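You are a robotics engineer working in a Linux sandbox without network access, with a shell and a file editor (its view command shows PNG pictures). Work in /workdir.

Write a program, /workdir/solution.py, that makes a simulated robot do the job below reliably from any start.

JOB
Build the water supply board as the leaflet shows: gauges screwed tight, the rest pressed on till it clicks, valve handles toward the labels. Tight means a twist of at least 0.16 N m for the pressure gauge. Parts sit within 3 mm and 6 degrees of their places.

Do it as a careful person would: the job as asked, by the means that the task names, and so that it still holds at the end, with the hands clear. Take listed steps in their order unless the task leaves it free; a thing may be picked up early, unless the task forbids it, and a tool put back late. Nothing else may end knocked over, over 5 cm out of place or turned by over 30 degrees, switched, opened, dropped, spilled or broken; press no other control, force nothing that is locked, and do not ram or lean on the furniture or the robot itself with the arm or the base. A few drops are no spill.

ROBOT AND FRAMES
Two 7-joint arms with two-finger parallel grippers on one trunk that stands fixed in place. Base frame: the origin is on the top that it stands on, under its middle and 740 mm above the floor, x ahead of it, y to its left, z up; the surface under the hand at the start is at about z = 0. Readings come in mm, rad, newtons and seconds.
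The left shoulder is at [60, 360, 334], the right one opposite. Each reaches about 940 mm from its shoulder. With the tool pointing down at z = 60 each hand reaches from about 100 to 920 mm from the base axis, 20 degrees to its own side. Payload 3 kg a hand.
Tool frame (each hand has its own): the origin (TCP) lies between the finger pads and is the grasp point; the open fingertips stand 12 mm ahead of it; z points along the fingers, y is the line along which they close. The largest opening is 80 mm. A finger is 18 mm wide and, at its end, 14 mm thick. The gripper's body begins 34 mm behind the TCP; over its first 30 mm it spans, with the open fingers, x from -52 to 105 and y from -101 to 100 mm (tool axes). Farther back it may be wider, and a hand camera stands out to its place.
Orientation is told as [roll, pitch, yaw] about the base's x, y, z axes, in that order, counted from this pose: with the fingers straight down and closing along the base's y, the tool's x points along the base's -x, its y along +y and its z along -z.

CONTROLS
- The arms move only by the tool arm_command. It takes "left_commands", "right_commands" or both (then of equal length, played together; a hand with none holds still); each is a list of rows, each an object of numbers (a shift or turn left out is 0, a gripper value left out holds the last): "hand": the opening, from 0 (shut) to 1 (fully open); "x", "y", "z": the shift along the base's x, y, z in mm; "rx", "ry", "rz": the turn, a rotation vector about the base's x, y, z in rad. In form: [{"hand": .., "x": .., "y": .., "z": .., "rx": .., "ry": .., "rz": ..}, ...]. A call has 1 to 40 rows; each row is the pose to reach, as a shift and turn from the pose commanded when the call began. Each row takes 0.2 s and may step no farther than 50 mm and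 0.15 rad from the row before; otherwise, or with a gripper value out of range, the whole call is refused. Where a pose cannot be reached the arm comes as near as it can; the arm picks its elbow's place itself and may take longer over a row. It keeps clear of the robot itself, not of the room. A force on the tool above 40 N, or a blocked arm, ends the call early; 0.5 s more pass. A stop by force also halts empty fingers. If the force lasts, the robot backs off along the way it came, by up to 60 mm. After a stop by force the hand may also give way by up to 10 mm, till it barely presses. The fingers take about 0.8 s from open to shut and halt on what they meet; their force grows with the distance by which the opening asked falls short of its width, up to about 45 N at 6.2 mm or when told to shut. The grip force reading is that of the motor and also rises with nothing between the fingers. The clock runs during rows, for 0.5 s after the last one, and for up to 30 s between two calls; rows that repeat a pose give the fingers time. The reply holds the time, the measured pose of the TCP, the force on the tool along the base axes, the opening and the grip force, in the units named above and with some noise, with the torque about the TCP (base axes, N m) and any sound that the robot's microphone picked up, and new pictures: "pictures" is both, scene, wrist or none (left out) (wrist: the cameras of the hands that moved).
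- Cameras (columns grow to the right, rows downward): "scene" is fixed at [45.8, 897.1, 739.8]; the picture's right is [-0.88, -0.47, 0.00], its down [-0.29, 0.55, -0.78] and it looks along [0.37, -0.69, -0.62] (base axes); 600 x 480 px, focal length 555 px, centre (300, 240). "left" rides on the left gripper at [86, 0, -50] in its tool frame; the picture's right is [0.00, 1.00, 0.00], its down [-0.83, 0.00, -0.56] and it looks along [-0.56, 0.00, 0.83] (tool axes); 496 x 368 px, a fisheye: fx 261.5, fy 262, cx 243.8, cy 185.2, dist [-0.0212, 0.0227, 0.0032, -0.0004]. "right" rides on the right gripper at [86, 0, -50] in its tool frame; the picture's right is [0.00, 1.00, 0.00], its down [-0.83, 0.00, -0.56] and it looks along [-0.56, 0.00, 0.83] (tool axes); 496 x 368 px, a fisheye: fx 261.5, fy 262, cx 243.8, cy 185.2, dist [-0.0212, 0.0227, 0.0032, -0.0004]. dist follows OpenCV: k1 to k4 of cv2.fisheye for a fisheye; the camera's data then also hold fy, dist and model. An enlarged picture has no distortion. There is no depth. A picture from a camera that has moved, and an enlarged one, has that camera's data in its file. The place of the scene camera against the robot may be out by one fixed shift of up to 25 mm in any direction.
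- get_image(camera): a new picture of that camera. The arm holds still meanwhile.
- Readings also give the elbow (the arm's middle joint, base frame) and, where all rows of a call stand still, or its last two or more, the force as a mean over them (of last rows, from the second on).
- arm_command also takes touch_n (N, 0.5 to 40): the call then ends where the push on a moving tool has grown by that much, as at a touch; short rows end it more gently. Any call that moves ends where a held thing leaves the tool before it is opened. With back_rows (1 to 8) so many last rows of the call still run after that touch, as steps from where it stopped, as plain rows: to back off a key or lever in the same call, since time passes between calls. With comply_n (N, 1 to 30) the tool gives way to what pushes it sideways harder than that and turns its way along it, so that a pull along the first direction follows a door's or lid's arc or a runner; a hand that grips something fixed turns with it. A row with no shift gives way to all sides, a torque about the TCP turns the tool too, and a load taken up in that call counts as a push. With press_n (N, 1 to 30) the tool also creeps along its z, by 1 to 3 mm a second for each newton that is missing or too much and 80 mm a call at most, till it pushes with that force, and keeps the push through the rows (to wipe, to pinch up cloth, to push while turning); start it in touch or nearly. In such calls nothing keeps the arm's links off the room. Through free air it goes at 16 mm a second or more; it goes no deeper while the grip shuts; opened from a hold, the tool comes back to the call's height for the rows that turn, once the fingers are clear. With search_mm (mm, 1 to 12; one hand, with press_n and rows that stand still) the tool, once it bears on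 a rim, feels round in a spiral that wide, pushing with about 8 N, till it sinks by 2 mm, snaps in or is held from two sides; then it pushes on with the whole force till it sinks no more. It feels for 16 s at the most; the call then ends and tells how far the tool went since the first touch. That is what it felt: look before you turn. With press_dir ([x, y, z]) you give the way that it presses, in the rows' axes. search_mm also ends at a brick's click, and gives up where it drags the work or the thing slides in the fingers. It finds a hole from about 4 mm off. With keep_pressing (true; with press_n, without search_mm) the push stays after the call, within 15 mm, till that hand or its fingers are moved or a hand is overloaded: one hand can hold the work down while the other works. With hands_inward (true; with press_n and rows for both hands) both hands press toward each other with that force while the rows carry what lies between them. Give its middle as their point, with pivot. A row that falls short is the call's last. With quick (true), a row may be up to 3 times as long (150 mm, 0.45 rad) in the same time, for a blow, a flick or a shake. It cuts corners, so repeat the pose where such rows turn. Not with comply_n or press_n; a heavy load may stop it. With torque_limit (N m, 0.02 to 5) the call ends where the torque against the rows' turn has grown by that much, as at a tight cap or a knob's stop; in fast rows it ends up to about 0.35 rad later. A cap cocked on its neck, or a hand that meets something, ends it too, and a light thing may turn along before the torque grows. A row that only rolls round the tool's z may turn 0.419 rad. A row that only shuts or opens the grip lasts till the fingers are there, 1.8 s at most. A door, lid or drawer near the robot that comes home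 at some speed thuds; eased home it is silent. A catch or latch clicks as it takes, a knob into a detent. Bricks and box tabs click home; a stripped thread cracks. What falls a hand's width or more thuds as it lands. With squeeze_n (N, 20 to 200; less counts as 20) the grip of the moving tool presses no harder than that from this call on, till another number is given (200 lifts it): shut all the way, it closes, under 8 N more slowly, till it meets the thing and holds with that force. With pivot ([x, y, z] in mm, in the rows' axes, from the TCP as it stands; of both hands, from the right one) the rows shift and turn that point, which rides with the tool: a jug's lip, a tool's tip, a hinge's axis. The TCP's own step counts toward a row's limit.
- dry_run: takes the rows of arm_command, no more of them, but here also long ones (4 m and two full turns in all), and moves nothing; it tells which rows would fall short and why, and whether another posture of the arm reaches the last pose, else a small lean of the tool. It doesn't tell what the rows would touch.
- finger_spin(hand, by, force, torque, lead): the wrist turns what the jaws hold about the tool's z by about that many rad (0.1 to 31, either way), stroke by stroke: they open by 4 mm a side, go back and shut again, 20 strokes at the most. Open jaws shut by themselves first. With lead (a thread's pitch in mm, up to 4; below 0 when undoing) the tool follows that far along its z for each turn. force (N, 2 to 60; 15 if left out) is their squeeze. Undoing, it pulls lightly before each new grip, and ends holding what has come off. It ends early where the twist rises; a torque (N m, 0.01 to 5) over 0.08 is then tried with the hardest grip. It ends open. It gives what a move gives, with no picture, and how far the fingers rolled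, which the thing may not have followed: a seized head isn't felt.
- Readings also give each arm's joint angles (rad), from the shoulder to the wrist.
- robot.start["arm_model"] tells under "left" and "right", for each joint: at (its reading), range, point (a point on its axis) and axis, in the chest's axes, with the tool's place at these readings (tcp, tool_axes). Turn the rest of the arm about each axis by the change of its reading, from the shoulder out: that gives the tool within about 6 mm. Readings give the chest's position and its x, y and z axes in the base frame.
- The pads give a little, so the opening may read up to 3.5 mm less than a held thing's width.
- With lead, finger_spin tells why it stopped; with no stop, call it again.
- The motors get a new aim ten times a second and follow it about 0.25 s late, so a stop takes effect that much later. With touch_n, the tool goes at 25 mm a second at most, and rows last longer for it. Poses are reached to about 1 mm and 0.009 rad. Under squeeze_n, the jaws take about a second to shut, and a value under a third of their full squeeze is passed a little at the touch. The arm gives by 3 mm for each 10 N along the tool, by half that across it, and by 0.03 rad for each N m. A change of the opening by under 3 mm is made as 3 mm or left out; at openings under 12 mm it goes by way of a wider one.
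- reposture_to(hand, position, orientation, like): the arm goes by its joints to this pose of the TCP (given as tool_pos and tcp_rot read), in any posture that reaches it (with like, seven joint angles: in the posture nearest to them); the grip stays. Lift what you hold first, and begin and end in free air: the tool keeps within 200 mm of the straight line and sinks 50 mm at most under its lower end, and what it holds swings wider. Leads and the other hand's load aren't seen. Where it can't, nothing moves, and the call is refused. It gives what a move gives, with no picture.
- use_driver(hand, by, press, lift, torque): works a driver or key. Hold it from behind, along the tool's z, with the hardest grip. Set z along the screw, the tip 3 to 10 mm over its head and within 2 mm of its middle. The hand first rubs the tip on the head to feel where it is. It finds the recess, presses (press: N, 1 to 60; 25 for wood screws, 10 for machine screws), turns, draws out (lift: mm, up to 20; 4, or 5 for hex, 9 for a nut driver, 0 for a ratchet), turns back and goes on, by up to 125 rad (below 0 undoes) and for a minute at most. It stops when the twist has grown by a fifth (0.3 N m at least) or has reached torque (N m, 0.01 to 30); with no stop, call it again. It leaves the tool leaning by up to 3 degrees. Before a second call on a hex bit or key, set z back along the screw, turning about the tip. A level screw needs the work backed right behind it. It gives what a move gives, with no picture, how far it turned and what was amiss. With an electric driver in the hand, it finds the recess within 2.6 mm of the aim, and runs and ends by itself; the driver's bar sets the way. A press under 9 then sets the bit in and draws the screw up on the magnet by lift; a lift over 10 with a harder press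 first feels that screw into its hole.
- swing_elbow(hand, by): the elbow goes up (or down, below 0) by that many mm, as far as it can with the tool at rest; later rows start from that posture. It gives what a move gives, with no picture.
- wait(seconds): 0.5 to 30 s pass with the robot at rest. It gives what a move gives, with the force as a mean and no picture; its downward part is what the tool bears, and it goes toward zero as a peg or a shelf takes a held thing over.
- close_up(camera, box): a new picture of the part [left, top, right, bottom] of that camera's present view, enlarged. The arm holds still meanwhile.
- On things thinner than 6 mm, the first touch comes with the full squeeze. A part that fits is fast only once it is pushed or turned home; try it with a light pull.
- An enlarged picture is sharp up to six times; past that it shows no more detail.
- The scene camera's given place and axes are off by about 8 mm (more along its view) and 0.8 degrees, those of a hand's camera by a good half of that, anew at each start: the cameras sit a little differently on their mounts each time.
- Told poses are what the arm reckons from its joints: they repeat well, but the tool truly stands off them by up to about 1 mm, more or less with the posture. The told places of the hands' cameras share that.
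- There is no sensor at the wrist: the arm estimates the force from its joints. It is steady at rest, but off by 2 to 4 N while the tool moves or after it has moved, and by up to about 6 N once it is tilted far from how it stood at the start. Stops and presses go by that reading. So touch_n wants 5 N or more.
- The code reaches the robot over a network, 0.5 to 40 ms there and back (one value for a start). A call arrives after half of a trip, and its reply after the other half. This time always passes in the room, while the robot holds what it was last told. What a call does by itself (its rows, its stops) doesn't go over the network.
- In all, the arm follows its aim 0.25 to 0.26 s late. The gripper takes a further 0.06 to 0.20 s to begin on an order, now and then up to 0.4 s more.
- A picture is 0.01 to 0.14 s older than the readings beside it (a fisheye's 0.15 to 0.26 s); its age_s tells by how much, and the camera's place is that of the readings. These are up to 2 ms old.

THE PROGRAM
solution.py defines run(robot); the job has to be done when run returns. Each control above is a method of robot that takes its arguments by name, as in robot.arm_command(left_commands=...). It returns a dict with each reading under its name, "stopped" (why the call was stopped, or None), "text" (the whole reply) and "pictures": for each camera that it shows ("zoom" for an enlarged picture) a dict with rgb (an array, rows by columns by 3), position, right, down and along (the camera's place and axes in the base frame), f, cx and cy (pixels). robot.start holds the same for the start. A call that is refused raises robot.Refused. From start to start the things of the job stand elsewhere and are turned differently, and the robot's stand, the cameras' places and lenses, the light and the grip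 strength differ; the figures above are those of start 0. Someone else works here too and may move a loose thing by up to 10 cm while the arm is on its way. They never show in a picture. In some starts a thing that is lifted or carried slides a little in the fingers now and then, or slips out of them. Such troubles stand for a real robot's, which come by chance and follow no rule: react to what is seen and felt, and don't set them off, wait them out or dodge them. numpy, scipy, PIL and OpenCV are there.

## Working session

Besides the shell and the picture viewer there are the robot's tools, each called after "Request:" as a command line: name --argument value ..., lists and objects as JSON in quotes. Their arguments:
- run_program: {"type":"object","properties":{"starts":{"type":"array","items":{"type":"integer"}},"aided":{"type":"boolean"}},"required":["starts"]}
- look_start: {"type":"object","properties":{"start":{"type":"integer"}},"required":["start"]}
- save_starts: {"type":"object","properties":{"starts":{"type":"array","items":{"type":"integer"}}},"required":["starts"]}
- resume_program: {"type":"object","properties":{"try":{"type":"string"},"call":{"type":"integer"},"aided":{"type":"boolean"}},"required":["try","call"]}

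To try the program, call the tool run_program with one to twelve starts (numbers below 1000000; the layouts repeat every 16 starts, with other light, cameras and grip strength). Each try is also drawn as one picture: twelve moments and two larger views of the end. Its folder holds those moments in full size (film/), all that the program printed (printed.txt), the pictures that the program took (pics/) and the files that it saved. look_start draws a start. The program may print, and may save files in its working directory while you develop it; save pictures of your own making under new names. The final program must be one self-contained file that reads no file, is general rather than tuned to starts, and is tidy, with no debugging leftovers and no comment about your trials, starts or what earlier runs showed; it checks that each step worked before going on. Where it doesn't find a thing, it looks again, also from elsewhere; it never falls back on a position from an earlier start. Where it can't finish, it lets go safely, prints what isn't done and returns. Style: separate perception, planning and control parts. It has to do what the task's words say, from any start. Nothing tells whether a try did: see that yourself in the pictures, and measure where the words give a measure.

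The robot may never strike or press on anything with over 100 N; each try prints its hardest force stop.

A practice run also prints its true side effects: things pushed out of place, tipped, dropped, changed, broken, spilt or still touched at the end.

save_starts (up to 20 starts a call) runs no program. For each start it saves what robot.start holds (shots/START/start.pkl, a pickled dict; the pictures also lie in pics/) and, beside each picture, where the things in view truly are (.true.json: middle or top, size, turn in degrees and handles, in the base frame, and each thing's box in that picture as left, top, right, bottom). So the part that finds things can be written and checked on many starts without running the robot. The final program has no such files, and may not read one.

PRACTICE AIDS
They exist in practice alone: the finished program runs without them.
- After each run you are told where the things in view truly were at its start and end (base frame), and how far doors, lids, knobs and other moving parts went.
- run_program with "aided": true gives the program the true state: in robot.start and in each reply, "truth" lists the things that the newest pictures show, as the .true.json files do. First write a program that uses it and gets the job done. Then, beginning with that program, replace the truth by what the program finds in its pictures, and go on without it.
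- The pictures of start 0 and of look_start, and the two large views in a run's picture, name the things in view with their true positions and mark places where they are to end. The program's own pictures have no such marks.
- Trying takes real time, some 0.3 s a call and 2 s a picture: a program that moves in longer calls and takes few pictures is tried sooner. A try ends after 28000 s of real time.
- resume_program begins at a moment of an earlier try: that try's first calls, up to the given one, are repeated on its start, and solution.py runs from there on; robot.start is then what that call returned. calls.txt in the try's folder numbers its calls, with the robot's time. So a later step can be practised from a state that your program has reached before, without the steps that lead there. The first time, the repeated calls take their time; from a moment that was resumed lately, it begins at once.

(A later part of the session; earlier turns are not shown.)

```bash
cd /workdir; ls; ls -la src my | head -80; tail -3 my/a.txt my/b.txt; pgrep -fa t_q5; wc -l src/*.py
```

```text
__pycache__
dev
my
pics
runs
shots
solution.py
src
start0
my:
total 274644
drwxr-xr-x  6 agent agent     4096 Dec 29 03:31 .
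drwxr-xr-x 10 agent agent     4096 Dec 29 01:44 ..
-rw-r--r--  1 agent agent    39354 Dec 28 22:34 R.pkl
-rw-r--r--  1 agent agent       19 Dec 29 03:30 a.txt
-rw-r--r--  1 agent agent       18 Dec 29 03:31 b.txt
-rw-r--r--  1 agent agent      278 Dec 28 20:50 board0.pkl
-rw-r--r--  1 agent agent      278 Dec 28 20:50 board1.pkl
-rw-r--r--  1 agent agent      278 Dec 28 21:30 board10.pkl
-rw-r--r--  1 agent agent      278 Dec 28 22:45 board11.pkl
-rw-r--r--  1 agent agent      278 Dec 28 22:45 board12.pkl
-rw-r--r--  1 agent agent      278 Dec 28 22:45 board13.pkl
-rw-r--r--  1 agent agent      278 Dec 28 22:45 board14.pkl
-rw-r--r--  1 agent agent      278 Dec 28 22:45 board15.pkl
-rw-r--r--  1 agent agent      278 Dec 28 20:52 board2.pkl
-rw-r--r--  1 agent agent      278 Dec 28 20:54 board3.pkl
-rw-r--r--  1 agent agent      278 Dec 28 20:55 board4.pkl
-rw-r--r--  1 agent agent      278 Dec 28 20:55 board5.pkl
-rw-r--r--  1 agent agent      278 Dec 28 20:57 board6.pkl
-rw-r--r--  1 agent agent      278 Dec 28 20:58 board7.pkl
-rw-r--r--  1 agent agent      278 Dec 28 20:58 board8.pkl
-rw-r--r--  1 agent agent      278 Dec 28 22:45 board9.pkl
-rw-r--r--  1 agent agent  1081579 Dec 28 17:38 brd.png
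-rw-r--r--  1 agent agent   405972 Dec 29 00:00 c1.png
-rw-r--r--  1 agent agent     7173 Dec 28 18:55 cal.pkl
-rw-r--r--  1 agent agent     7717 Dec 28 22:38 cal16.pkl
-rw-r--r--  1 agent agent     2636 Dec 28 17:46 cal2.py
-rw-r--r--  1 agent agent    14251 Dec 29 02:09 ga.txt
-rw-r--r--  1 agent agent    14511 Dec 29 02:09 gb.txt
-rw-r--r--  1 agent agent 95415825 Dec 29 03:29 held_030_start0.pkl
-rw-r--r--  1 agent agent 81261065 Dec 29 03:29 held_030_start12.pkl
-rw-r--r--  1 agent agent 91448629 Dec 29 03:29 held_030_start8.pkl
-rw-r--r--  1 agent agent     2317 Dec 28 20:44 inv0.pkl
-rw-r--r--  1 agent agent     2317 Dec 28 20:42 inv1.pkl
-rw-r--r--  1 agent agent     2317 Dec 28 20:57 inv10.pkl
-rw-r--r--  1 agent agent     2317 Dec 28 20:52 inv11.pkl
-rw-r--r--  1 agent agent     2317 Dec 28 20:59 inv12.pkl
-rw-r--r--  1 agent agent     2317 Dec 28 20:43 inv13.pkl
-rw-r--r--  1 agent agent     2317 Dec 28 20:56 inv14.pkl
-rw-r--r--  1 agent agent     2317 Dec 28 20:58 inv15.pkl
-rw-r--r--  1 agent agent     2481 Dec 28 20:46 inv2.pkl
-rw-r--r--  1 agent agent     2317 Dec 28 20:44 inv3.pkl
-rw-r--r--  1 agent agent     2317 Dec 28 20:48 inv4.pkl
-rw-r--r--  1 agent agent     2317 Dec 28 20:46 inv5.pkl
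-rw-r--r--  1 agent agent     2317 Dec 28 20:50 inv6.pkl
-rw-r--r--  1 agent agent     2317 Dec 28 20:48 inv7.pkl
-rw-r--r--  1 agent agent     2317 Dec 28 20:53 inv8.pkl
-rw-r--r--  1 agent agent     2317 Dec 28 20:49 inv9.pkl
-rw-r--r--  1 agent agent  2165452 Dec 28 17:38 leaf.png
-rw-r--r--  1 agent agent   235799 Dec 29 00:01 m0.png
-rw-r--r--  1 agent agent  1814201 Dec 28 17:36 m1.png
-rw-r--r--  1 agent agent  1685518 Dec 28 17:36 m2.png
-rw-r--r--  1 agent agent  1704349 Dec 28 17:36 m3.png
-rw-r--r--  1 agent agent    21151 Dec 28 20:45 new_plan.py
-rw-r--r--  1 agent agent   912224 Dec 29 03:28 o.png
-rw-r--r--  1 agent agent     2424 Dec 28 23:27 p14.txt
-rw-r--r--  1 agent agent    12343 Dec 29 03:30 ra.pkl
-rw-r--r--  1 agent agent    16321 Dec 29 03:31 rb.pkl
-rw-r--r--  1 agent agent  1803869 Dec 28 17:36 s0.png
-rw-r--r--  1 agent agent   942524 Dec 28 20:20 sheet.png
drwxr-xr-x  2 agent agent     4096 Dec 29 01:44 src_v1
drwxr-xr-x  2 agent agent     4096 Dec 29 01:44 src_v2
drwxr-xr-x  2 agent agent     4096 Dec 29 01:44 src_v3
drwxr-xr-x  2 agent agent     4096 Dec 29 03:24 src_v4
-rw-r--r--  1 agent agent      448 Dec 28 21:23 t.py
-rw-r--r--  1 agent agent      844 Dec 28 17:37 truths.py

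src:
total 136
drwxr-xr-x  2 agent agent  4096 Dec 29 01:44 .
drwxr-xr-x 10 agent agent  4096 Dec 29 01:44 ..
-rw-r--r--  1 agent agent   519 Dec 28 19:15 00_head.py
-rw-r--r--  1 agent agent  6663 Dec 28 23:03 10_geometry.py
-rw-r--r--  1 agent agent 10633 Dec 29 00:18 20_models.py
-rw-r--r--  1 agent agent  4126 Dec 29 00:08 25_kinematics.py
-rw-r--r--  1 agent agent 12802 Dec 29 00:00 30_vision.py
-rw-r--r--  1 agent agent 15405 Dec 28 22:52 35_perception.py
-rw-r--r--  1 agent agent 26459 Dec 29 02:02 40_planning.py
-rw-r--r--  1 agent agent 10596 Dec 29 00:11 50_control.py
    14 src/00_head.py
   178 src/10_geometry.py
   225 src/20_models.py
    87 src/25_kinematics.py
   258 src/30_vision.py
   309 src/35_perception.py
   540 src/40_planning.py
   243 src/50_control.py
   529 src/60_job.py
  2383 totaltail: option used in invalid context -- 3
```

```bash
cd /workdir; cat src/00_head.py src/10_geometry.py src/20_models.py
```

```text
"""Builds the water supply board: headers into their clips, then end stops and gauges, then valves.

Lengths are in mm, angles in rad and poses are 4 x 4 matrices in the base frame.
The file runs from the general to the particular: geometry, models, perception, planning, control, job.
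"""
import copy
import itertools
from dataclasses import dataclass, field, replace
from functools import lru_cache

import cv2
import numpy as np
from scipy.sparse.csgraph import dijkstra
from scipy.spatial.transform import Rotation


# ======================================================================================================
# Geometry
# ======================================================================================================

EX, EY, UP = np.eye(3)
DEG = np.pi / 180


def unit(v):
    v = np.asarray(v, float)
    return v / (np.linalg.norm(v, axis=-1, keepdims=True) + 1e-12)


def pose(position=(0, 0, 0), axes=None):
    T = np.eye(4)
    T[:3, 3] = position
    if axes is not None:
        T[:3, :3] = axes
    return T


def shift(x=0.0, y=0.0, z=0.0):
    return pose((x, y, z))


def turn(axis, angle):
    return pose(axes=Rotation.from_rotvec(np.asarray(axis, float) * angle).as_matrix())


def nudge(six):
    """The pose of a shift and a rotation vector."""
    return pose(six[:3], Rotation.from_rotvec(six[3:6]).as_matrix())


def axes_from(z, x):
    """Axes with this z, and with x as near as can be to the given one."""
    z = unit(z)
    x = unit(x - z * np.dot(x, z))
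    return np.stack([x, np.cross(z, x), z], 1)


def inverse(T):
    return pose(-T[:3, :3].T @ T[:3, 3], T[:3, :3].T)


def carry(T, points):
    """Points moved by a pose, or by each pose of a stack."""
    points = np.asarray(points, float)
    if points.ndim == 1:
        return T[..., :3, :3] @ points + T[..., :3, 3]
    return points @ np.swapaxes(T[..., :3, :3], -1, -2) + T[..., None, :3, 3]


def heading(direction):
    return np.arctan2(direction[1], direction[0])


def angle_between(a, b):
    return np.arccos(np.clip(unit(a) @ unit(b), -1, 1))


def difference(A, B):
    """The shift and the rotation vector, in base axes, that lead from pose A to pose B."""
    return B[:3, 3] - A[:3, 3], Rotation.from_matrix(B[:3, :3] @ A[:3, :3].T).as_rotvec()


def roll_pitch_yaw(T):
    yaw = heading(T[:3, 0])
    R = turn(UP, -yaw) @ T
    return np.array([np.arctan2(-R[1, 2], R[1, 1]), np.arctan2(-R[2, 0], R[0, 0]), yaw])


def ramp(value, low, high):
    return np.clip((value - low) / (high - low), 0, 1)


@dataclass
class Solid:
    """A convex piece: its corners give its outline, a box or a cylinder round it gives its bulk."""
    colour: str
    corners: np.ndarray
    frame: np.ndarray
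    half: np.ndarray
    is_round: bool

    def moved(self, T):
        return Solid(self.colour, carry(T, self.corners), T @ self.frame, self.half, self.is_round)

    def skin(self, spacing):
        """Points spread over the surface of the bulk."""
        ticks = [np.linspace(-h, h, int(np.ceil(2 * h / spacing)) + 1) for h in self.half]
        grid = np.stack(np.meshgrid(*ticks), -1).reshape(-1, 3)
        grid = grid[np.isclose(np.abs(grid), self.half).any(1)]
        if self.is_round:
            grid[:, :2] = unit(grid[:, :2]) * np.abs(grid[:, :2]).max(1, keepdims=True)
        return carry(self.frame, grid)


def block(colour, x, y, z):
    """A box given by its extent along each axis."""
    low, high = np.array([x, y, z], float).T
    return Solid(colour, np.array(list(itertools.product(x, y, z)), float), pose((low + high) / 2),
                 (high - low) / 2, False)


def lathe(colour, *profile, sides=24):
    """A solid of revolution about z, given by (z, radius) pairs."""
    angles = (np.arange(sides) + 0.5) * 2 * np.pi / sides
    corners = np.array([(r * np.cos(a), r * np.sin(a), z) for z, r in profile for a in angles])
    heights, radii = np.array(profile, float).T
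    half = np.array([radii.max(), radii.max(), np.ptp(heights) / 2])
    return Solid(colour, corners, shift(z=heights.min() + half[2]), half, True)


class Body:
    """A union of solids."""

    def __init__(self, solids):
        self.solids = list(solids)
        self.frames = np.array([s.frame for s in self.solids]).reshape(-1, 4, 4)
        self.halves = np.array([s.half for s in self.solids]).reshape(-1, 3)
        self.is_round = np.array([s.is_round for s in self.solids], bool)
        self.centres = self.frames[:, :3, 3]

    def __add__(self, other):
        return Body(self.solids + other.solids)

    def moved(self, T):
        return Body(s.moved(T) for s in self.solids)

    def grown(self, border):
        return Body(replace(s, half=s.half + border) for s in self.solids)

    def near(self, point, reach):
        gaps = np.linalg.norm(self.centres - point, axis=1) - np.linalg.norm(self.halves, axis=1)
        return Body(itertools.compress(self.solids, gaps < reach))

    def corners(self):
        return np.concatenate([s.corners for s in self.solids])

    def skin(self, spacing):
        return np.concatenate([s.skin(spacing) for s in self.solids])

    def distance(self, points, reach=60.0):
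        """The signed distance from each point to the bulk; exact up to reach."""
        flat = np.ascontiguousarray(points.reshape(-1, 3).T, np.float32)
        nearest = np.full(flat.shape[1], reach, np.float32)
        extents = np.einsum('kij,kj->ki', np.abs(self.frames[:, :3, :3]), self.halves) + reach
        low, high = (self.centres - extents).astype(np.float32), (self.centres + extents).astype(np.float32)
        for k in np.flatnonzero(((high > flat.min(1, initial=np.inf)) & (low < flat.max(1, initial=-np.inf))).all(1)):
            close = np.flatnonzero(((flat > low[k, :, None]) & (flat < high[k, :, None])).all(0))
            if len(close):
                axes = self.frames[k, :3, :3].T.astype(np.float32)
                x, y, z = np.abs(axes @ (flat[:, close] - self.centres[k, :, None].astype(np.float32)))
                hx, hy, hz = self.halves[k].astype(np.float32)
                gaps = np.array((np.hypot(x, y) - hx, z - hz) if self.is_round[k] else (x - hx, y - hy, z - hz))
                gap = np.sqrt((np.maximum(gaps, 0) ** 2).sum(0)) + np.minimum(gaps.max(0), 0)
                nearest[close] = np.minimum(nearest[close], gap)
        return nearest.reshape(points.shape[:-1])

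    def blocks(self, eye, points):
        """Whether the box round any solid lies between the eye and each point."""
        flat = points.reshape(-1, 3)
        rays = (flat - eye).astype(np.float32)
        hidden = np.zeros(len(flat), bool)
        for frame, half in zip(self.frames, self.halves):
            start = carry(inverse(frame), eye)
            if (np.abs(start) > half).any():
                steps = frame[:3, :3].T.astype(np.float32) @ rays.T + np.float32(1e-6)
                a, b = (((side * half - start).astype(np.float32)[:, None] / steps) for side in (-1, 1))
                entry, leave = np.minimum(a, b).max(0), np.maximum(a, b).min(0)
                hidden |= (entry < leave) & (entry < 1) & (entry > 0)
        return hidden.reshape(points.shape[:-1])


NOTHING = Body([])


# ======================================================================================================
# Models: the parts, the workplace and the robot
# ======================================================================================================

# A fitting's frame has its origin in the mouth (a gauge's: the end of the thread) and z along its axis.
# A valve's handle stands out along x. A header's frame has its origin under its middle, z along the
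# stubs and y toward the coloured end, like the board's.
STUB_Y = (48, -12, -72, -132)
PORT_Y = 118
STUB_TOP, PORT_TOP = 64, 46
ROW_X = {'red': 56, 'blue': -56}
VALVE_STUBS = {'red': (0, 2), 'blue': (0, 2, 3)}
BOARD_TOP, CLIP_FLOOR = 18, 30
GAUGE_PITCH, GAUGE_TORQUE, GAUGE_TURNS = 1.4, 0.3, 12.0
ALONG_X, ALONG_Y = turn(EY, np.pi / 2), turn(EX, -np.pi / 2)


def bar(colour, start, end):
    """A length of a header's octagonal bar."""
    radius = 14 / np.cos(np.pi / 8)
    return lathe(colour, (start, radius), (end, radius), sides=8).moved(shift(z=14) @ ALONG_Y)


def header_body(colour):
    cuts = (-172, -102, -42, 18, 83, 148)
    solids = [bar('brass', a, b) for a, b in zip(cuts, cuts[1:])] + [bar(colour, 148, 172)]
    solids += [block(colour, (-4, 4), (y - 10, y + 10), (28, 28.2)) for y in (83, 18, -42, -102)]
    solids.append(lathe('brass', (28, 11), (PORT_TOP, 11)).moved(shift(y=PORT_Y)))
    for y in STUB_Y:
        solids.append(lathe('brass', (28, 11.2), (34, 11.2), sides=6).moved(shift(y=y) @ turn(UP, np.pi / 6)))
        solids.append(lathe('copper', (34, 8), (62.5, 8), (STUB_TOP, 6.7)).moved(shift(y=y)))
    return Body(solids)


SOCKET = [lathe('bore', (-0.1, 8), (0, 8)), lathe('grey', (0, 11.1), (2.4, 11.1)),
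          lathe('brass', (2.4, 11.4), (3, 12), (22, 12))]


def valve_body(colour):
    return Body(SOCKET + [lathe('brass', (22, 12), (29, 13.2), (35, 13.5), (41, 13), (46, 11)),
                          lathe('brass', (46, 10.8), (63.4, 10.8)),
                          lathe('brass', (63.4, 5.9), (78, 5.9)),
                          lathe('brass', (13, 4), (21, 4), sides=12).moved(shift(z=35) @ ALONG_X),
                          block(colour, (21.3, 29.3), (-18.3, 18.3), (29.7, 40.5))])


STOP_BODY = Body(SOCKET + [lathe('brass', (22, 12.3), (26, 12.2), (31, 8.3))])
GAUGE_BODY = Body([lathe('brass', (0, 6.4), (13, 6.4)),
                   lathe('brass', (13, 7.6), (21, 7.6)),
                   lathe('black', (21, 23), (22, 24), (43, 24), (44, 23)),
                   lathe('white', (44, 21.8), (44.1, 21.8))])


def all_round(count, *orientations):
    return [turn(UP, yaw) @ R for R in orientations for yaw in np.arange(count) * 2 * np.pi / count]


@dataclass(eq=False)
class Kind:
    """A kind of part.

    colours says how much each colour counts in recognising it, least_score is what a match must reach,
    rests are the ways it comes to lie and leans the turns that may come on top. The ways to hold it are
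    (point, width): upright is that from above by which it is fitted, grips close across its axis and
    pinches along it.
    """
    name: str
    body: Body
    colours: dict
    least_score: float
    rests: list
    leans: list
    upright: tuple
    grips: list
    pinches: list
    is_round: bool = False

    def __post_init__(self):
        corners = self.body.corners()
        self.middle = (corners.min(0) + corners.max(0)) / 2
        self.radius = np.linalg.norm(corners - self.middle, axis=1).max()
        self.height = corners[:, 2].max()
        skin = self.body.skin(12)
        self.samples = skin[np.unique(np.round(skin / 16), axis=0, return_index=True)[1]]


def stretch(width, *heights):
    return [((0, 0, z), width) for z in heights]


STANDING, HEAD_DOWN = np.eye(4), turn(EY, np.pi)
HEADERS = {colour: Kind(f'{colour} header', header_body(colour), {'brass': 1, 'copper': 1, colour: 2}, 400,
                        all_round(72, STANDING), [turn(EY, roll * DEG) for roll in (0, 45, -45, 97, -97)],
                        ((0, STUB_Y[1], 50.5), 16), [((0, STUB_Y[1], 46), 16)], [])
           for colour in ROW_X}
VALVES = {colour: Kind(f'{colour} valve', valve_body(colour), {'brass': 1, colour: 3}, 200,
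                       all_round(24, *[turn(EY, 94 * DEG) @ turn(UP, side * 104 * DEG) for side in (1, -1)])
                       + all_round(12, STANDING),
                       [turn(EX, end + lean) for end in (0, np.pi) for lean in (0, 0.3, -0.3)],
                       ((0, 0, 58), 24), stretch(24, 14, 10, 6, 55, 59) + stretch(11.6, 76),
                       [((26, y, 35), 12) for y in (-10, 10)])
          for colour in ROW_X}
STOP = Kind('end stop', STOP_BODY, {'brass': 1, 'bore': 1}, 40,
            all_round(12, ALONG_X, turn(EY, 130 * DEG)) + [STANDING, HEAD_DOWN], [],
            ((0, 0, 24), 24), stretch(24, 7, 11, 15), stretch(31, 15.5), is_round=True)
GAUGE = Kind('gauge', GAUGE_BODY, {'black': 1, 'white': 1, 'brass': 2}, 200,
             all_round(12, ALONG_X, turn(EY, 40 * DEG)) + [STANDING, HEAD_DOWN], [],
             ((0, 0, 35), 48), stretch(48, 27, 23, 32), stretch(44, 22), is_round=True)
FITTINGS = (*VALVES.values(), GAUGE, STOP)
KINDS_OF_PART = (*HEADERS.values(), *FITTINGS)


@dataclass(eq=False)
class Part:
    kind: Kind
    pose: np.ndarray
    certainty: float = 1.0

    @property
    def body(self):
        return self.kind.body.moved(self.pose)

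    @property
    def centre(self):
        return carry(self.pose, self.kind.middle)


@dataclass(eq=False)
class Place:
    """Where a part belongs: its row, and its pose and the top of what it goes on, in that row's header."""
    name: str
    kind: Kind
    row: str
    seat: np.ndarray
    rim: float


def stub_place(kind, row, k):
    return Place(f'{kind.name} on stub {k + 1} of the {row} header', kind, row,
                 shift(0, STUB_Y[k], 42.5) @ turn(UP, np.pi), STUB_TOP)


# The leaflet's steps, in its order.
STEPS = ([Place(f'{row} header', HEADERS[row], row, np.eye(4), 20) for row in ROW_X],
         [stub_place(STOP, row, k) for row in ROW_X for k in range(4) if k not in VALVE_STUBS[row]]
         + [Place(f'gauge on the {row} header', GAUGE, row, shift(0, PORT_Y, 37), PORT_TOP) for row in ROW_X],
         [stub_place(VALVES[row], row, k) for row in ROW_X for k in VALVE_STUBS[row]])
PLACES = sum(STEPS, [])
HEADER_PLACES = {place.row: place for place in STEPS[0]}


def label(colour, x, y, length):
    return block(colour, (x - 9, x + 9), (y - length / 2, y + length / 2), (BOARD_TOP + 0.4, BOARD_TOP + 0.5))


BOARD_LABELS = Body([label(colour if k in VALVE_STUBS[colour] else 'paper', x - 42, y, 46)
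                     for colour, x in ROW_X.items() for k, y in enumerate(STUB_Y)]
                    + [label(colour, x - 36, 145, 60) for colour, x in ROW_X.items()])
BOARD_BASE = Body([block('wood', (-115, 115), (-205, 205), (0, BOARD_TOP))]
                  + [block(colour, (x - 20.5, x + 20.5), (y - 8, y + 8), (BOARD_TOP, 50))
                     for colour, x in ROW_X.items() for y in (83, -102)]
                  + [block('grey', (x - 16, x + 16), (y - 4, y + 4), (BOARD_TOP, 48))
                     for x in ROW_X.values() for y in (176.4, -176.4)])
PEGBOARD_TOP = 9
PEGBOARD_PLATE = Body([block('wood', (-133, 133), (-100, 100), (0, PEGBOARD_TOP))])
PEGBOARD = PEGBOARD_PLATE + Body(
    lathe('wood', (PEGBOARD_TOP, radius), (21, radius), sides=12).moved(shift(x, y))
    for x, radius, ys in ((-99, 7, (-66, 0, 66)), (-33, 7, (0, 66)), (33, 7, (-66, 0, 66)), (99, 16, (-66, 66)))
    for y in ys)

# The bench in the board's frame: the leaflet on its plinth, with room for how it may stand on it.
BENCH_LOW, BENCH_HIGH = np.array([-390, -620]), np.array([460, 620])
BENCH_TOP = Body([block('', (-390, 460), (-620, 620), (-40, 0))])
LEAFLET = Body([block('grey', (208, 415), (-225, 225), (0, 62))]
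               + [block('grey', (-10, 110), (-228, 228), (0, 300)).moved(shift(221, 0, 62) @ turn(EY, 27 * DEG))])
NEXT_BENCH = Body([block('grey', (520, 1200), (-1000, 1000), (0, 400))])


FINGERTIP = 12
OPEN_PADS = Body(block('black', (-8.8, 8.8), ys, (-4.6, 10.2)) for ys in ((-49.7, -40.3), (40.3, 49.7)))


def hand_body(opening):
    """The hand in the tool frame, the four solids of its fingers first."""
    solids = []
    for side in (1, -1):
        def across(a, b):
            return sorted((side * (opening / 2 + a), side * (opening / 2 + b)))
        solids += [block('grey', (-9, 9), across(0, 15), (-7, 12)), block('grey', (-11, 11), across(9, 26), (-34, -7))]
    return Body(solids + [block('grey', (-18, 18), (-101, 101), (-50, -34)),
                          block('grey', (-31, 31), (-102, 102), (-110, -50)),
                          block('grey', (-52, -24), (-19, 19), (-78, -38)),
                          block('grey', (66, 105), (-17, 17), (-84, -43)),
                          block('grey', (28, 90), (-17, 17), (-104, -72))])


# Each arm in Craig's convention, its joint ranges, and balls (x, y, z, radius) that cover each link.
HANDS = ('left', 'right')
SIDE = {'left': 1, 'right': -1}
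OTHER = {'left': 'right', 'right': 'left'}
LINK_LENGTH = (0, 0, 0, 82.5, -82.5, 0, 88)
LINK_OFFSET = (334, 0, 316, 0, 384, 0, 0)
LINK_TWIST = np.array([0, -90, 90, 90, -90, 90, 90]) * DEG
JOINT_ZERO = np.array([0, 0, 0, 0, 0, np.pi, 0])
JOINT_LOW = np.array([-2.862, -1.727, -2.862, 0.105, -2.862, -0.575, -3.647])
JOINT_HIGH = np.array([2.862, 1.727, 2.862, 3.036, 2.862, 3.124, 2.076])
JOINT_SLACK = np.array([0.08, 0.08, 0.08, 0.13, 0.08, 0.08, 0.08])
FLANGE_TO_TOOL = shift(z=207.3) @ turn(UP, np.pi)
LINK_BALLS = {
    2: [(0, 0, 65, 65), (0, 0, -65, 65), (0, -90, 0, 65), (0, -160, 0, 62)],
    3: [(0, 0, -80, 62), (30, 0, -30, 62), (82, 50, 0, 62), (82, -50, 0, 62)],
    4: [(-50, 45, 0, 62), (-82, 95, 0, 62)],
    5: [(0, 0, -220, 62), (0, 0, -165, 70), (0, 70, -110, 45), (0, -70, -110, 45), (0, 80, -55, 45),
        (0, -80, -55, 45), (0, 70, 0, 60), (0, -70, 0, 60)],
    6: [(0, 0, 0, 60), (88, 35, 0, 58), (88, -15, 0, 58)],
    7: [(0, 0, 70, 52), (0, 55, 72, 38), (0, -55, 72, 38)],
    8: [(0, y, z, radius) for y in (-80, -40, 0, 40, 80) for z, radius in ((-82, 42), (-52, 30))]
       + [(-38, 0, -58, 28), (86, 0, -62, 30), (55, 0, -88, 28)]
       + [(0, y, -6, 24) for y in (-48, -16, 16, 48)]}
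MAST = Body([block('grey', (-110, 48), (-32, 32), (0, 1000)), lathe('grey', (0, 50), (40, 50))])
ARM_FOOT = Body([lathe('grey', (0, 74), (70, 74)), lathe('grey', (70, 64), (280, 64)),
                 lathe('grey', (200, 80), (395, 80)), block('grey', (-160, 20), (-95, 95), (0, 25)),
                 block('grey', (-160, 0), (-75, 75), (25, 130))])
```

```bash
cd /workdir; cat src/25_kinematics.py src/30_vision.py
```

```text
# ======================================================================================================
# Kinematics
# ======================================================================================================

def link(joint, angle):
    """The pose of a link in the one before it, for each angle."""
    angle = np.asarray(angle, float)
    c, s, zero = np.cos(angle), np.sin(angle), np.zeros(angle.shape)
    ct, st, offset = np.cos(LINK_TWIST[joint]), np.sin(LINK_TWIST[joint]), LINK_OFFSET[joint]
    entries = [c, -s, zero, zero + LINK_LENGTH[joint], s * ct, c * ct, zero - st, zero - st * offset,
               s * st, c * st, zero + ct, zero + ct * offset, zero, zero, zero, zero + 1]
    return np.stack(entries, -1).reshape(angle.shape + (4, 4))


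def joint_signs(hand):
    return np.where(np.arange(7) % 2, (1, 1, 1, -1, 1, -1, 1), -SIDE[hand])


def arm_base(hand):
    return shift(60, 360 * SIDE[hand])


def link_poses(hand, joints):
    """The poses of the base, the seven links and the tool."""
    angles = joints * joint_signs(hand) + JOINT_ZERO
    poses = [arm_base(hand)]
    for joint in range(7):
        poses.append(poses[-1] @ link(joint, angles[..., joint]))
    return poses + [poses[-1] @ FLANGE_TO_TOOL]


def tool_pose(hand, joints):
    return link_poses(hand, joints)[-1]


def to_end(joints):
    return np.minimum(joints - JOINT_LOW, JOINT_HIGH - joints)


def postures(hand, T, count=48):
    """Joint angles that bring the tool to a pose, in closed form for a spread of last-joint angles."""
    last = np.linspace(JOINT_LOW[6], JOINT_HIGH[6], count + 2)[1:-1] * -SIDE[hand]
    wrist = inverse(arm_base(hand)) @ T @ inverse(FLANGE_TO_TOOL) @ np.linalg.inv(link(6, last))
    shoulder = np.einsum('nji,nj->ni', wrist[:, :3, :3], LINK_OFFSET[0] * UP - wrist[:, :3, 3])
    upper, lower, crank = LINK_OFFSET[2], LINK_OFFSET[4], LINK_LENGTH[3]
    a, b = np.hypot(upper, crank), np.hypot(lower, crank)
    found = []
    with np.errstate(invalid='ignore'):
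        elbow = (np.arccos((a * a + b * b - (shoulder ** 2).sum(1)) / (2 * a * b))
                 + np.arctan2(upper, crank) + np.arctan2(lower, crank) - 2 * np.pi)
        seen = carry(np.linalg.inv(link(3, np.nan_to_num(elbow)) @ link(4, 0.0)), -upper * UP)
        rise = np.arcsin(seen[:, 2] / np.hypot(shoulder[:, 0], shoulder[:, 1]))
    for sixth in np.array([rise, np.pi - rise]) - heading(shoulder.T):
        fifth = heading(seen.T) - heading(np.einsum('nij,nj->in', link(5, sixth)[:, :3, :3], shoulder))
        R = wrist[:, :3, :3] @ (link(3, elbow) @ link(4, fifth) @ link(5, sixth))[:, :3, :3].transpose(0, 2, 1)
        for k in (1, -1):
            found.append(np.stack([np.arctan2(k * R[:, 1, 2], k * R[:, 0, 2]), k * np.arccos(R[:, 2, 2].clip(-1, 1)),
                                   np.arctan2(k * R[:, 2, 1], -k * R[:, 2, 0]), elbow, fifth, sixth, last], 1))
    joints = ((np.concatenate(found) - JOINT_ZERO) * joint_signs(hand) - JOINT_LOW) % (2 * np.pi) + JOINT_LOW
    return joints[(to_end(joints) > JOINT_SLACK).all(1)]


BALL_RADII = np.array([ball[3] for balls in LINK_BALLS.values() for ball in balls], float)
BALL_LINKS = np.array([index for index, balls in LINK_BALLS.items() for _ in balls])


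def ball_centres(hand, joints):
    poses = link_poses(hand, joints)
    return np.concatenate([carry(poses[index], np.array(balls)[:, :3]) for index, balls in LINK_BALLS.items()], -2)


def arm_body(hand, joints):
    """The links of an arm, without the hand."""
    balls = zip(ball_centres(hand, joints)[BALL_LINKS < 8], BALL_RADII)
    return Body(lathe('grey', (-r, 0.45 * r), (-0.4 * r, r), (0.4 * r, r), (r, 0.45 * r), sides=8).moved(pose(centre))
                for centre, r in balls)


FINGERS_DOWN = turn(EY, np.pi)
CAMERA_MOUNT = pose((86, 0, -50), axes_from((-0.562, 0, 0.827), EY))
FEET = {hand: ARM_FOOT.moved(arm_base(hand)) for hand in HANDS}
TRUNK = MAST + FEET['left'] + FEET['right']
# The robot won't take a hand close to the columns of its arms.
COLUMNS = Body(s for foot in FEET.values() for s in foot.solids if s.is_round).grown(27)
KEEP_OFF = TRUNK + COLUMNS


# ======================================================================================================
# Perception: pictures, colours and the fitting of models
# ======================================================================================================

@dataclass
class Calibration:
    """What is learnt about a camera: how it sits off its mount, and its colour cast."""
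    offset: np.ndarray = field(default_factory=lambda: np.zeros(6))
    cast: np.ndarray = field(default_factory=lambda: np.zeros(3))


class View:
    """A hand camera's picture, with the tool's pose at the time, and the robot as it then stood in the way."""

    def __init__(self, picture, tool, calibration, cover=NOTHING):
        self.rgb = np.ascontiguousarray(picture['rgb'])
        self.tool, self.calibration, self.cover = tool, calibration, cover
        self.focal = np.array([picture['f'], picture.get('fy', picture['f'])], float)
        self.middle = np.array([picture['cx'], picture['cy']], float) - 0.5
        self.lens = picture.get('dist') if picture.get('model') == 'fisheye' else None
        self.size = np.array(self.rgb.shape[1::-1])
        self.level = np.log(np.median(self.rgb[::4, ::4, 1]) + 6.0)
        self.update()

    def update(self):
        self.frame = self.tool @ CAMERA_MOUNT @ nudge(self.calibration.offset)
        self.eye = self.frame[:3, 3]

    def uncovered(self):
        view = copy.copy(self)
        view.cover = NOTHING
        return view

    def project(self, points):
        q = (points - self.eye) @ self.frame[:3, :3]
        if self.lens is None:
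            return q[..., :2] / np.maximum(q[..., 2:], 1e-3) * self.focal + self.middle
        angle = np.minimum(np.arctan2(np.linalg.norm(q[..., :2], axis=-1), q[..., 2]), 1.6)
        radius = angle * np.polyval([*self.lens[::-1], 1], angle ** 2)
        return unit(q[..., :2]) * radius[..., None] * self.focal + self.middle

    def shows(self, points, border=2):
        uv = self.project(points)
        return ((uv >= border) & (uv <= self.size - 1 - border)).all(-1)

    def hides(self, points):
        return self.cover.blocks(self.eye, points)

    def grain(self, point):
        """The size of a pixel at that point."""
        return np.linalg.norm(point - self.eye) / self.focal[0]

    def sample(self, points, blur=0.0):
        """The colours at a two-dimensional array of points, blurred by so many pixels."""
        uv = self.project(points).astype(np.float32)
        rgb = cv2.GaussianBlur(self.rgb, (0, 0), blur) if blur > 0.5 else self.rgb
        return cv2.remap(rgb, uv[..., 0], uv[..., 1], cv2.INTER_LINEAR, borderMode=cv2.BORDER_REPLICATE)

    def colours(self, points, blur=0.0):
        return classify(self.sample(points, blur), self.calibration.cast, self.level)


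def classify(rgb, cast, level):
    """How much each pixel looks like each material, from 0 to 1."""
    logs = np.log(rgb + np.float32(6)) - cast.astype(np.float32)
    red, yellow = logs[..., 0] - logs[..., 1], logs[..., 1] - logs[..., 2]
    light = logs[..., 1] - np.float32(level)
    glare = ramp(rgb[..., 0].astype(np.float32), 235, 252)
    plain = ramp(np.hypot(red, yellow), 0.45, 0.2)
    brass = ramp(yellow - red + 0.15 * glare, 0.18, 0.42) * ramp(yellow + 0.3 * glare, 0.3, 0.5)
    return {'brass': brass,
            'bore': np.maximum(brass, ramp(light, -0.4, -1.0)),
            'copper': ramp(red, 0.3, 0.45) * ramp(yellow, 0.12, 0.3) * ramp(yellow - red, 0.35, 0.15),
            'red': ramp(red - 0.8 * yellow, 0.2, 0.5),
            'blue': ramp(-red - yellow, 0.25, 0.55),
            'wood': ramp(red + yellow, 0.15, 0.35) * ramp(red + yellow, 0.95, 0.7),
            'black': ramp(light, 0.0, -0.9) * plain,
            'white': ramp(light, -0.1, 0.5) * plain,
            'paper': ramp(red + yellow, 0.42, 0.12)}


def outlines(body, eye, project):
    """The solids from far to near, boards first, each with the corners on its outline and their projections."""
    found = []
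    depth = np.linalg.norm(body.centres - eye, axis=1) + [1e4 * (s.colour == 'wood') for s in body.solids]
    for k in np.argsort(-depth):
        solid = body.solids[k]
        flat = project(solid.corners)
        hull = cv2.convexHull(flat.astype(np.float32), returnPoints=False)[:, 0]
        found.append((solid, solid.corners[hull], flat[hull]))
    return found


def outline_points(body, others, view, spacing):
    """Points on the visible colour edges of a body: place, outward direction, colours inside and outside."""
    ahead = body.centres.mean(0) - view.eye
    axes = axes_from(ahead, view.frame[:3, 0])

    def project(points):
        q = (points - view.eye) @ axes
        return q[:, :2] / np.maximum(q[:, 2:], 1.0) * np.linalg.norm(ahead)

    drawn = outlines(body + others, view.eye, project)
    own = {id(solid) for solid in body.solids}
    points, outward, owner = [], [], []
    for k, (solid, corners, flat) in enumerate(drawn):
        if id(solid) in own and solid.colour != 'grey':
            run = np.cumsum(np.linalg.norm(np.roll(flat, -1, 0) - flat, axis=1))
            marks = np.arange(spacing / 2, run[-1], spacing)
            side = np.searchsorted(run, marks)
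            part = (run[side] - marks) / np.diff(run, prepend=0)[side]
            start, end = corners[side], corners[(side + 1) % len(corners)]
            points.append(end + (start - end) * part[:, None])
            outward.append(unit(np.cross(end - start, points[-1] - view.eye)))
            owner += [k] * len(marks)
    points, outward, owner = np.concatenate(points), np.concatenate(outward), np.array(owner)
    probes = project(np.concatenate([points - 0.2 * outward, points + 0.7 * outward]))
    front = np.full(len(probes), -1)
    for k, (_, _, flat) in enumerate(drawn):
        sides = np.roll(flat, -1, 0) - flat
        normals = np.stack([sides[:, 1], -sides[:, 0]], 1)
        front[(probes @ normals.T <= (normals * flat).sum(1)).all(1)] = k
    inner, outer = front.reshape(2, -1)
    names = np.array([solid.colour for solid, _, _ in drawn] + [''])
    keep = (inner <= owner) & (outer < owner) & (names[outer] != names[owner]) & view.shows(points, 4)
    keep &= ~view.hides(points)
    return points[keep], outward[keep], names[owner[keep]], names[outer[keep]]


@dataclass
class Edges:
    """Outline points of a model, and where a picture shows the matching edges."""
    view: View
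    points: np.ndarray
    pixels: np.ndarray
    normals: np.ndarray
    strength: np.ndarray
    noise: float

    def misfit(self, motion):
        """How far each point lies from its edge once the model has made this motion."""
        return ((self.view.project(carry(motion, self.points)) - self.pixels) * self.normals).sum(1)


DARK_RIM = 0.35  # Brass darkens toward its outline, and so looks this much smaller than it is.


def find_edges(body, others, view, span, spacing):
    """Looks for the edge of each outline point within span of it."""
    grain = view.grain(body.centres.mean(0))
    points, outward, inside, outside = outline_points(body, others, view, max(spacing, 1.5 * grain))
    if len(points) < 6:
        return None
    step, width = max(0.5 * grain, span / 12), 4
    count = int(np.ceil(span / step)) + 1
    offsets = np.arange(0.5 - count - width, count + width) * step
    seen = view.colours(points[:, None] + outward[:, None] * offsets[:, None], max(0.6, 0.6 * step / grain))
    profile = np.zeros((len(points), len(offsets)), np.float32)
    for colour, likeness in seen.items():
        profile[inside == colour] += likeness[inside == colour]
        profile[outside == colour] -= likeness[outside == colour]
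    profile[np.isin(outside, list(seen))] /= 2
    kernel = np.array([[0.15, 0.25, 0.3, 0.3, -0.3, -0.3, -0.25, -0.15]], np.float32)
    drop = cv2.filter2D(profile, -1, kernel)[:, width:width + 2 * count + 1]
    places = np.arange(-count, count + 1) * step
    best = np.argmax((drop * (1 - 0.3 * (places / places[-1]) ** 2))[:, 1:-1], 1) + 1
    before, peak, after = (drop[np.arange(len(best)), best + k] for k in (-1, 0, 1))
    between = np.clip(0.5 * (after - before) / np.maximum(2 * peak - before - after, 1e-3), -1, 1)
    edge = points + outward * (places[best] + between * step + DARK_RIM * (inside == 'brass'))[:, None]
    along = np.cross(outward, unit(points - view.eye))
    pixels = view.project(edge)
    tangent, across = view.project(edge + along) - pixels, view.project(edge + outward) - pixels
    normals = np.stack([tangent[:, 1], -tangent[:, 0]], 1)
    normals /= (normals * across).sum(1, keepdims=True)
    return Edges(view, points, pixels, normals, np.clip(peak, 0, 1), np.hypot(0.3, 0.5 * grain))


def solve(misfit, weights, scale, start, spread, rounds=3):
    """Robust Gauss-Newton steps from start; spread says how far each unknown is expected from zero."""
    x, deltas = start.copy(), np.diag(np.minimum(spread, 1.0) * 1e-3)
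    slope = np.stack([(misfit(x + d) - misfit(x)) / d.sum() for d in deltas], 1)
    for _ in range(rounds):
        residual = misfit(x)
        w = weights / (1 + (residual / scale) ** 2)
        x -= np.linalg.solve(slope.T * w @ slope + np.diag(spread ** -2.0),
                             slope.T @ (w * residual) + x / spread ** 2)
    return x


def edge_weights(edges, span):
    """The weight of each edge, and the misfit at which it counts half."""
    weights = np.concatenate([ramp(e.strength, 0.1, 0.6) / e.noise ** 2 / 6 for e in edges])
    scale = np.concatenate([np.full(len(e.points), max(e.noise, span / 4)) for e in edges])
    return weights, scale


def agreement(edges, motion):
    """The share of the outline that the picture confirms."""
    close = ramp(np.abs(edges.misfit(motion)), 3 * edges.noise + 0.3, edges.noise + 0.3)
    return float(np.mean(close * ramp(edges.strength, 0.1, 0.4)))


def fit_pose(body, T, views, others, spread, spans=(6, 4, 2.5, 1.5), axes=None):
    """Fits a body to the edges in the views, starting at pose T.

    spread is the leeway along and about the given axes (else the base's), about the body's middle.
    Several views may each be a little off, as the arms are. Returns the pose and how well the views agree.
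    """
    pivot = pose(carry(T, body.centres.mean(0)), axes)
    local = inverse(pivot) @ T
    spacing = max(1.5, np.ptp(body.corners(), axis=0).max() / 60)
    spread = np.r_[spread, np.full(2 * len(views), 0.3 if len(views) > 1 else 0.001)]

    def placed(x, k):
        return pose(views[k].frame[:3, :2] @ x[6 + 2 * k:8 + 2 * k]) @ pivot @ nudge(x) @ local

    x, score = np.zeros(len(spread)), 0.0
    for span in spans:
        found = {k: find_edges(body.moved(placed(x, k)), others, view, span, spacing) for k, view in enumerate(views)}
        edges = {k: e for k, e in found.items() if e}
        if not edges:
            break
        back = {k: inverse(placed(x, k)) for k in edges}
        x = solve(lambda y: np.concatenate([e.misfit(placed(y, k) @ back[k]) for k, e in edges.items()]),
                  *edge_weights(edges.values(), span), x, spread)
        score = np.average([agreement(e, placed(x, k) @ back[k]) for k, e in edges.items()],
                           weights=[len(e.points) for e in edges.values()])
    return pivot @ nudge(x) @ local, score


class Plan:
    """A square of a level plane, as a grid on which pictures and models are compared."""

    def __init__(self, centre, half, step):
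        self.centre, self.step, self.count = np.asarray(centre, float), step, int(np.ceil(half / step))
        ticks = np.arange(-self.count, self.count + 1) * step
        self.points = self.centre + np.stack([*np.meshgrid(ticks, ticks), np.zeros((len(ticks),) * 2)], -1)

    def cell(self, points, eye):
        """Where the rays from the eye through the points meet the grid, in cells from its middle."""
        rays = points - eye
        hits = eye[:2] + rays[..., :2] * (self.centre[2] - eye[2]) / np.minimum(rays[..., 2:], -1.0)
        return (hits - self.centre[:2]) / self.step

    def draw(self, body, eye, palette, count=None):
        """A picture of a body on the grid, with a channel for each colour of the palette."""
        count = self.count if count is None else count
        canvas = np.zeros((2 * count + 1, 2 * count + 1, len(palette)), np.uint8)
        for solid, _, flat in outlines(body, eye, lambda points: self.cell(points, eye)):
            paint = [1 if solid.colour == colour or colour == 'any' else 0 for colour in palette]
            cv2.fillConvexPoly(canvas, np.round(np.clip(flat + count, -2000, 2000) * 16).astype(np.int32),
                               paint, shift=4)
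        return canvas

    def colours(self, view):
        return view.colours(self.points, 0.4 * self.step / view.grain(self.centre))
```

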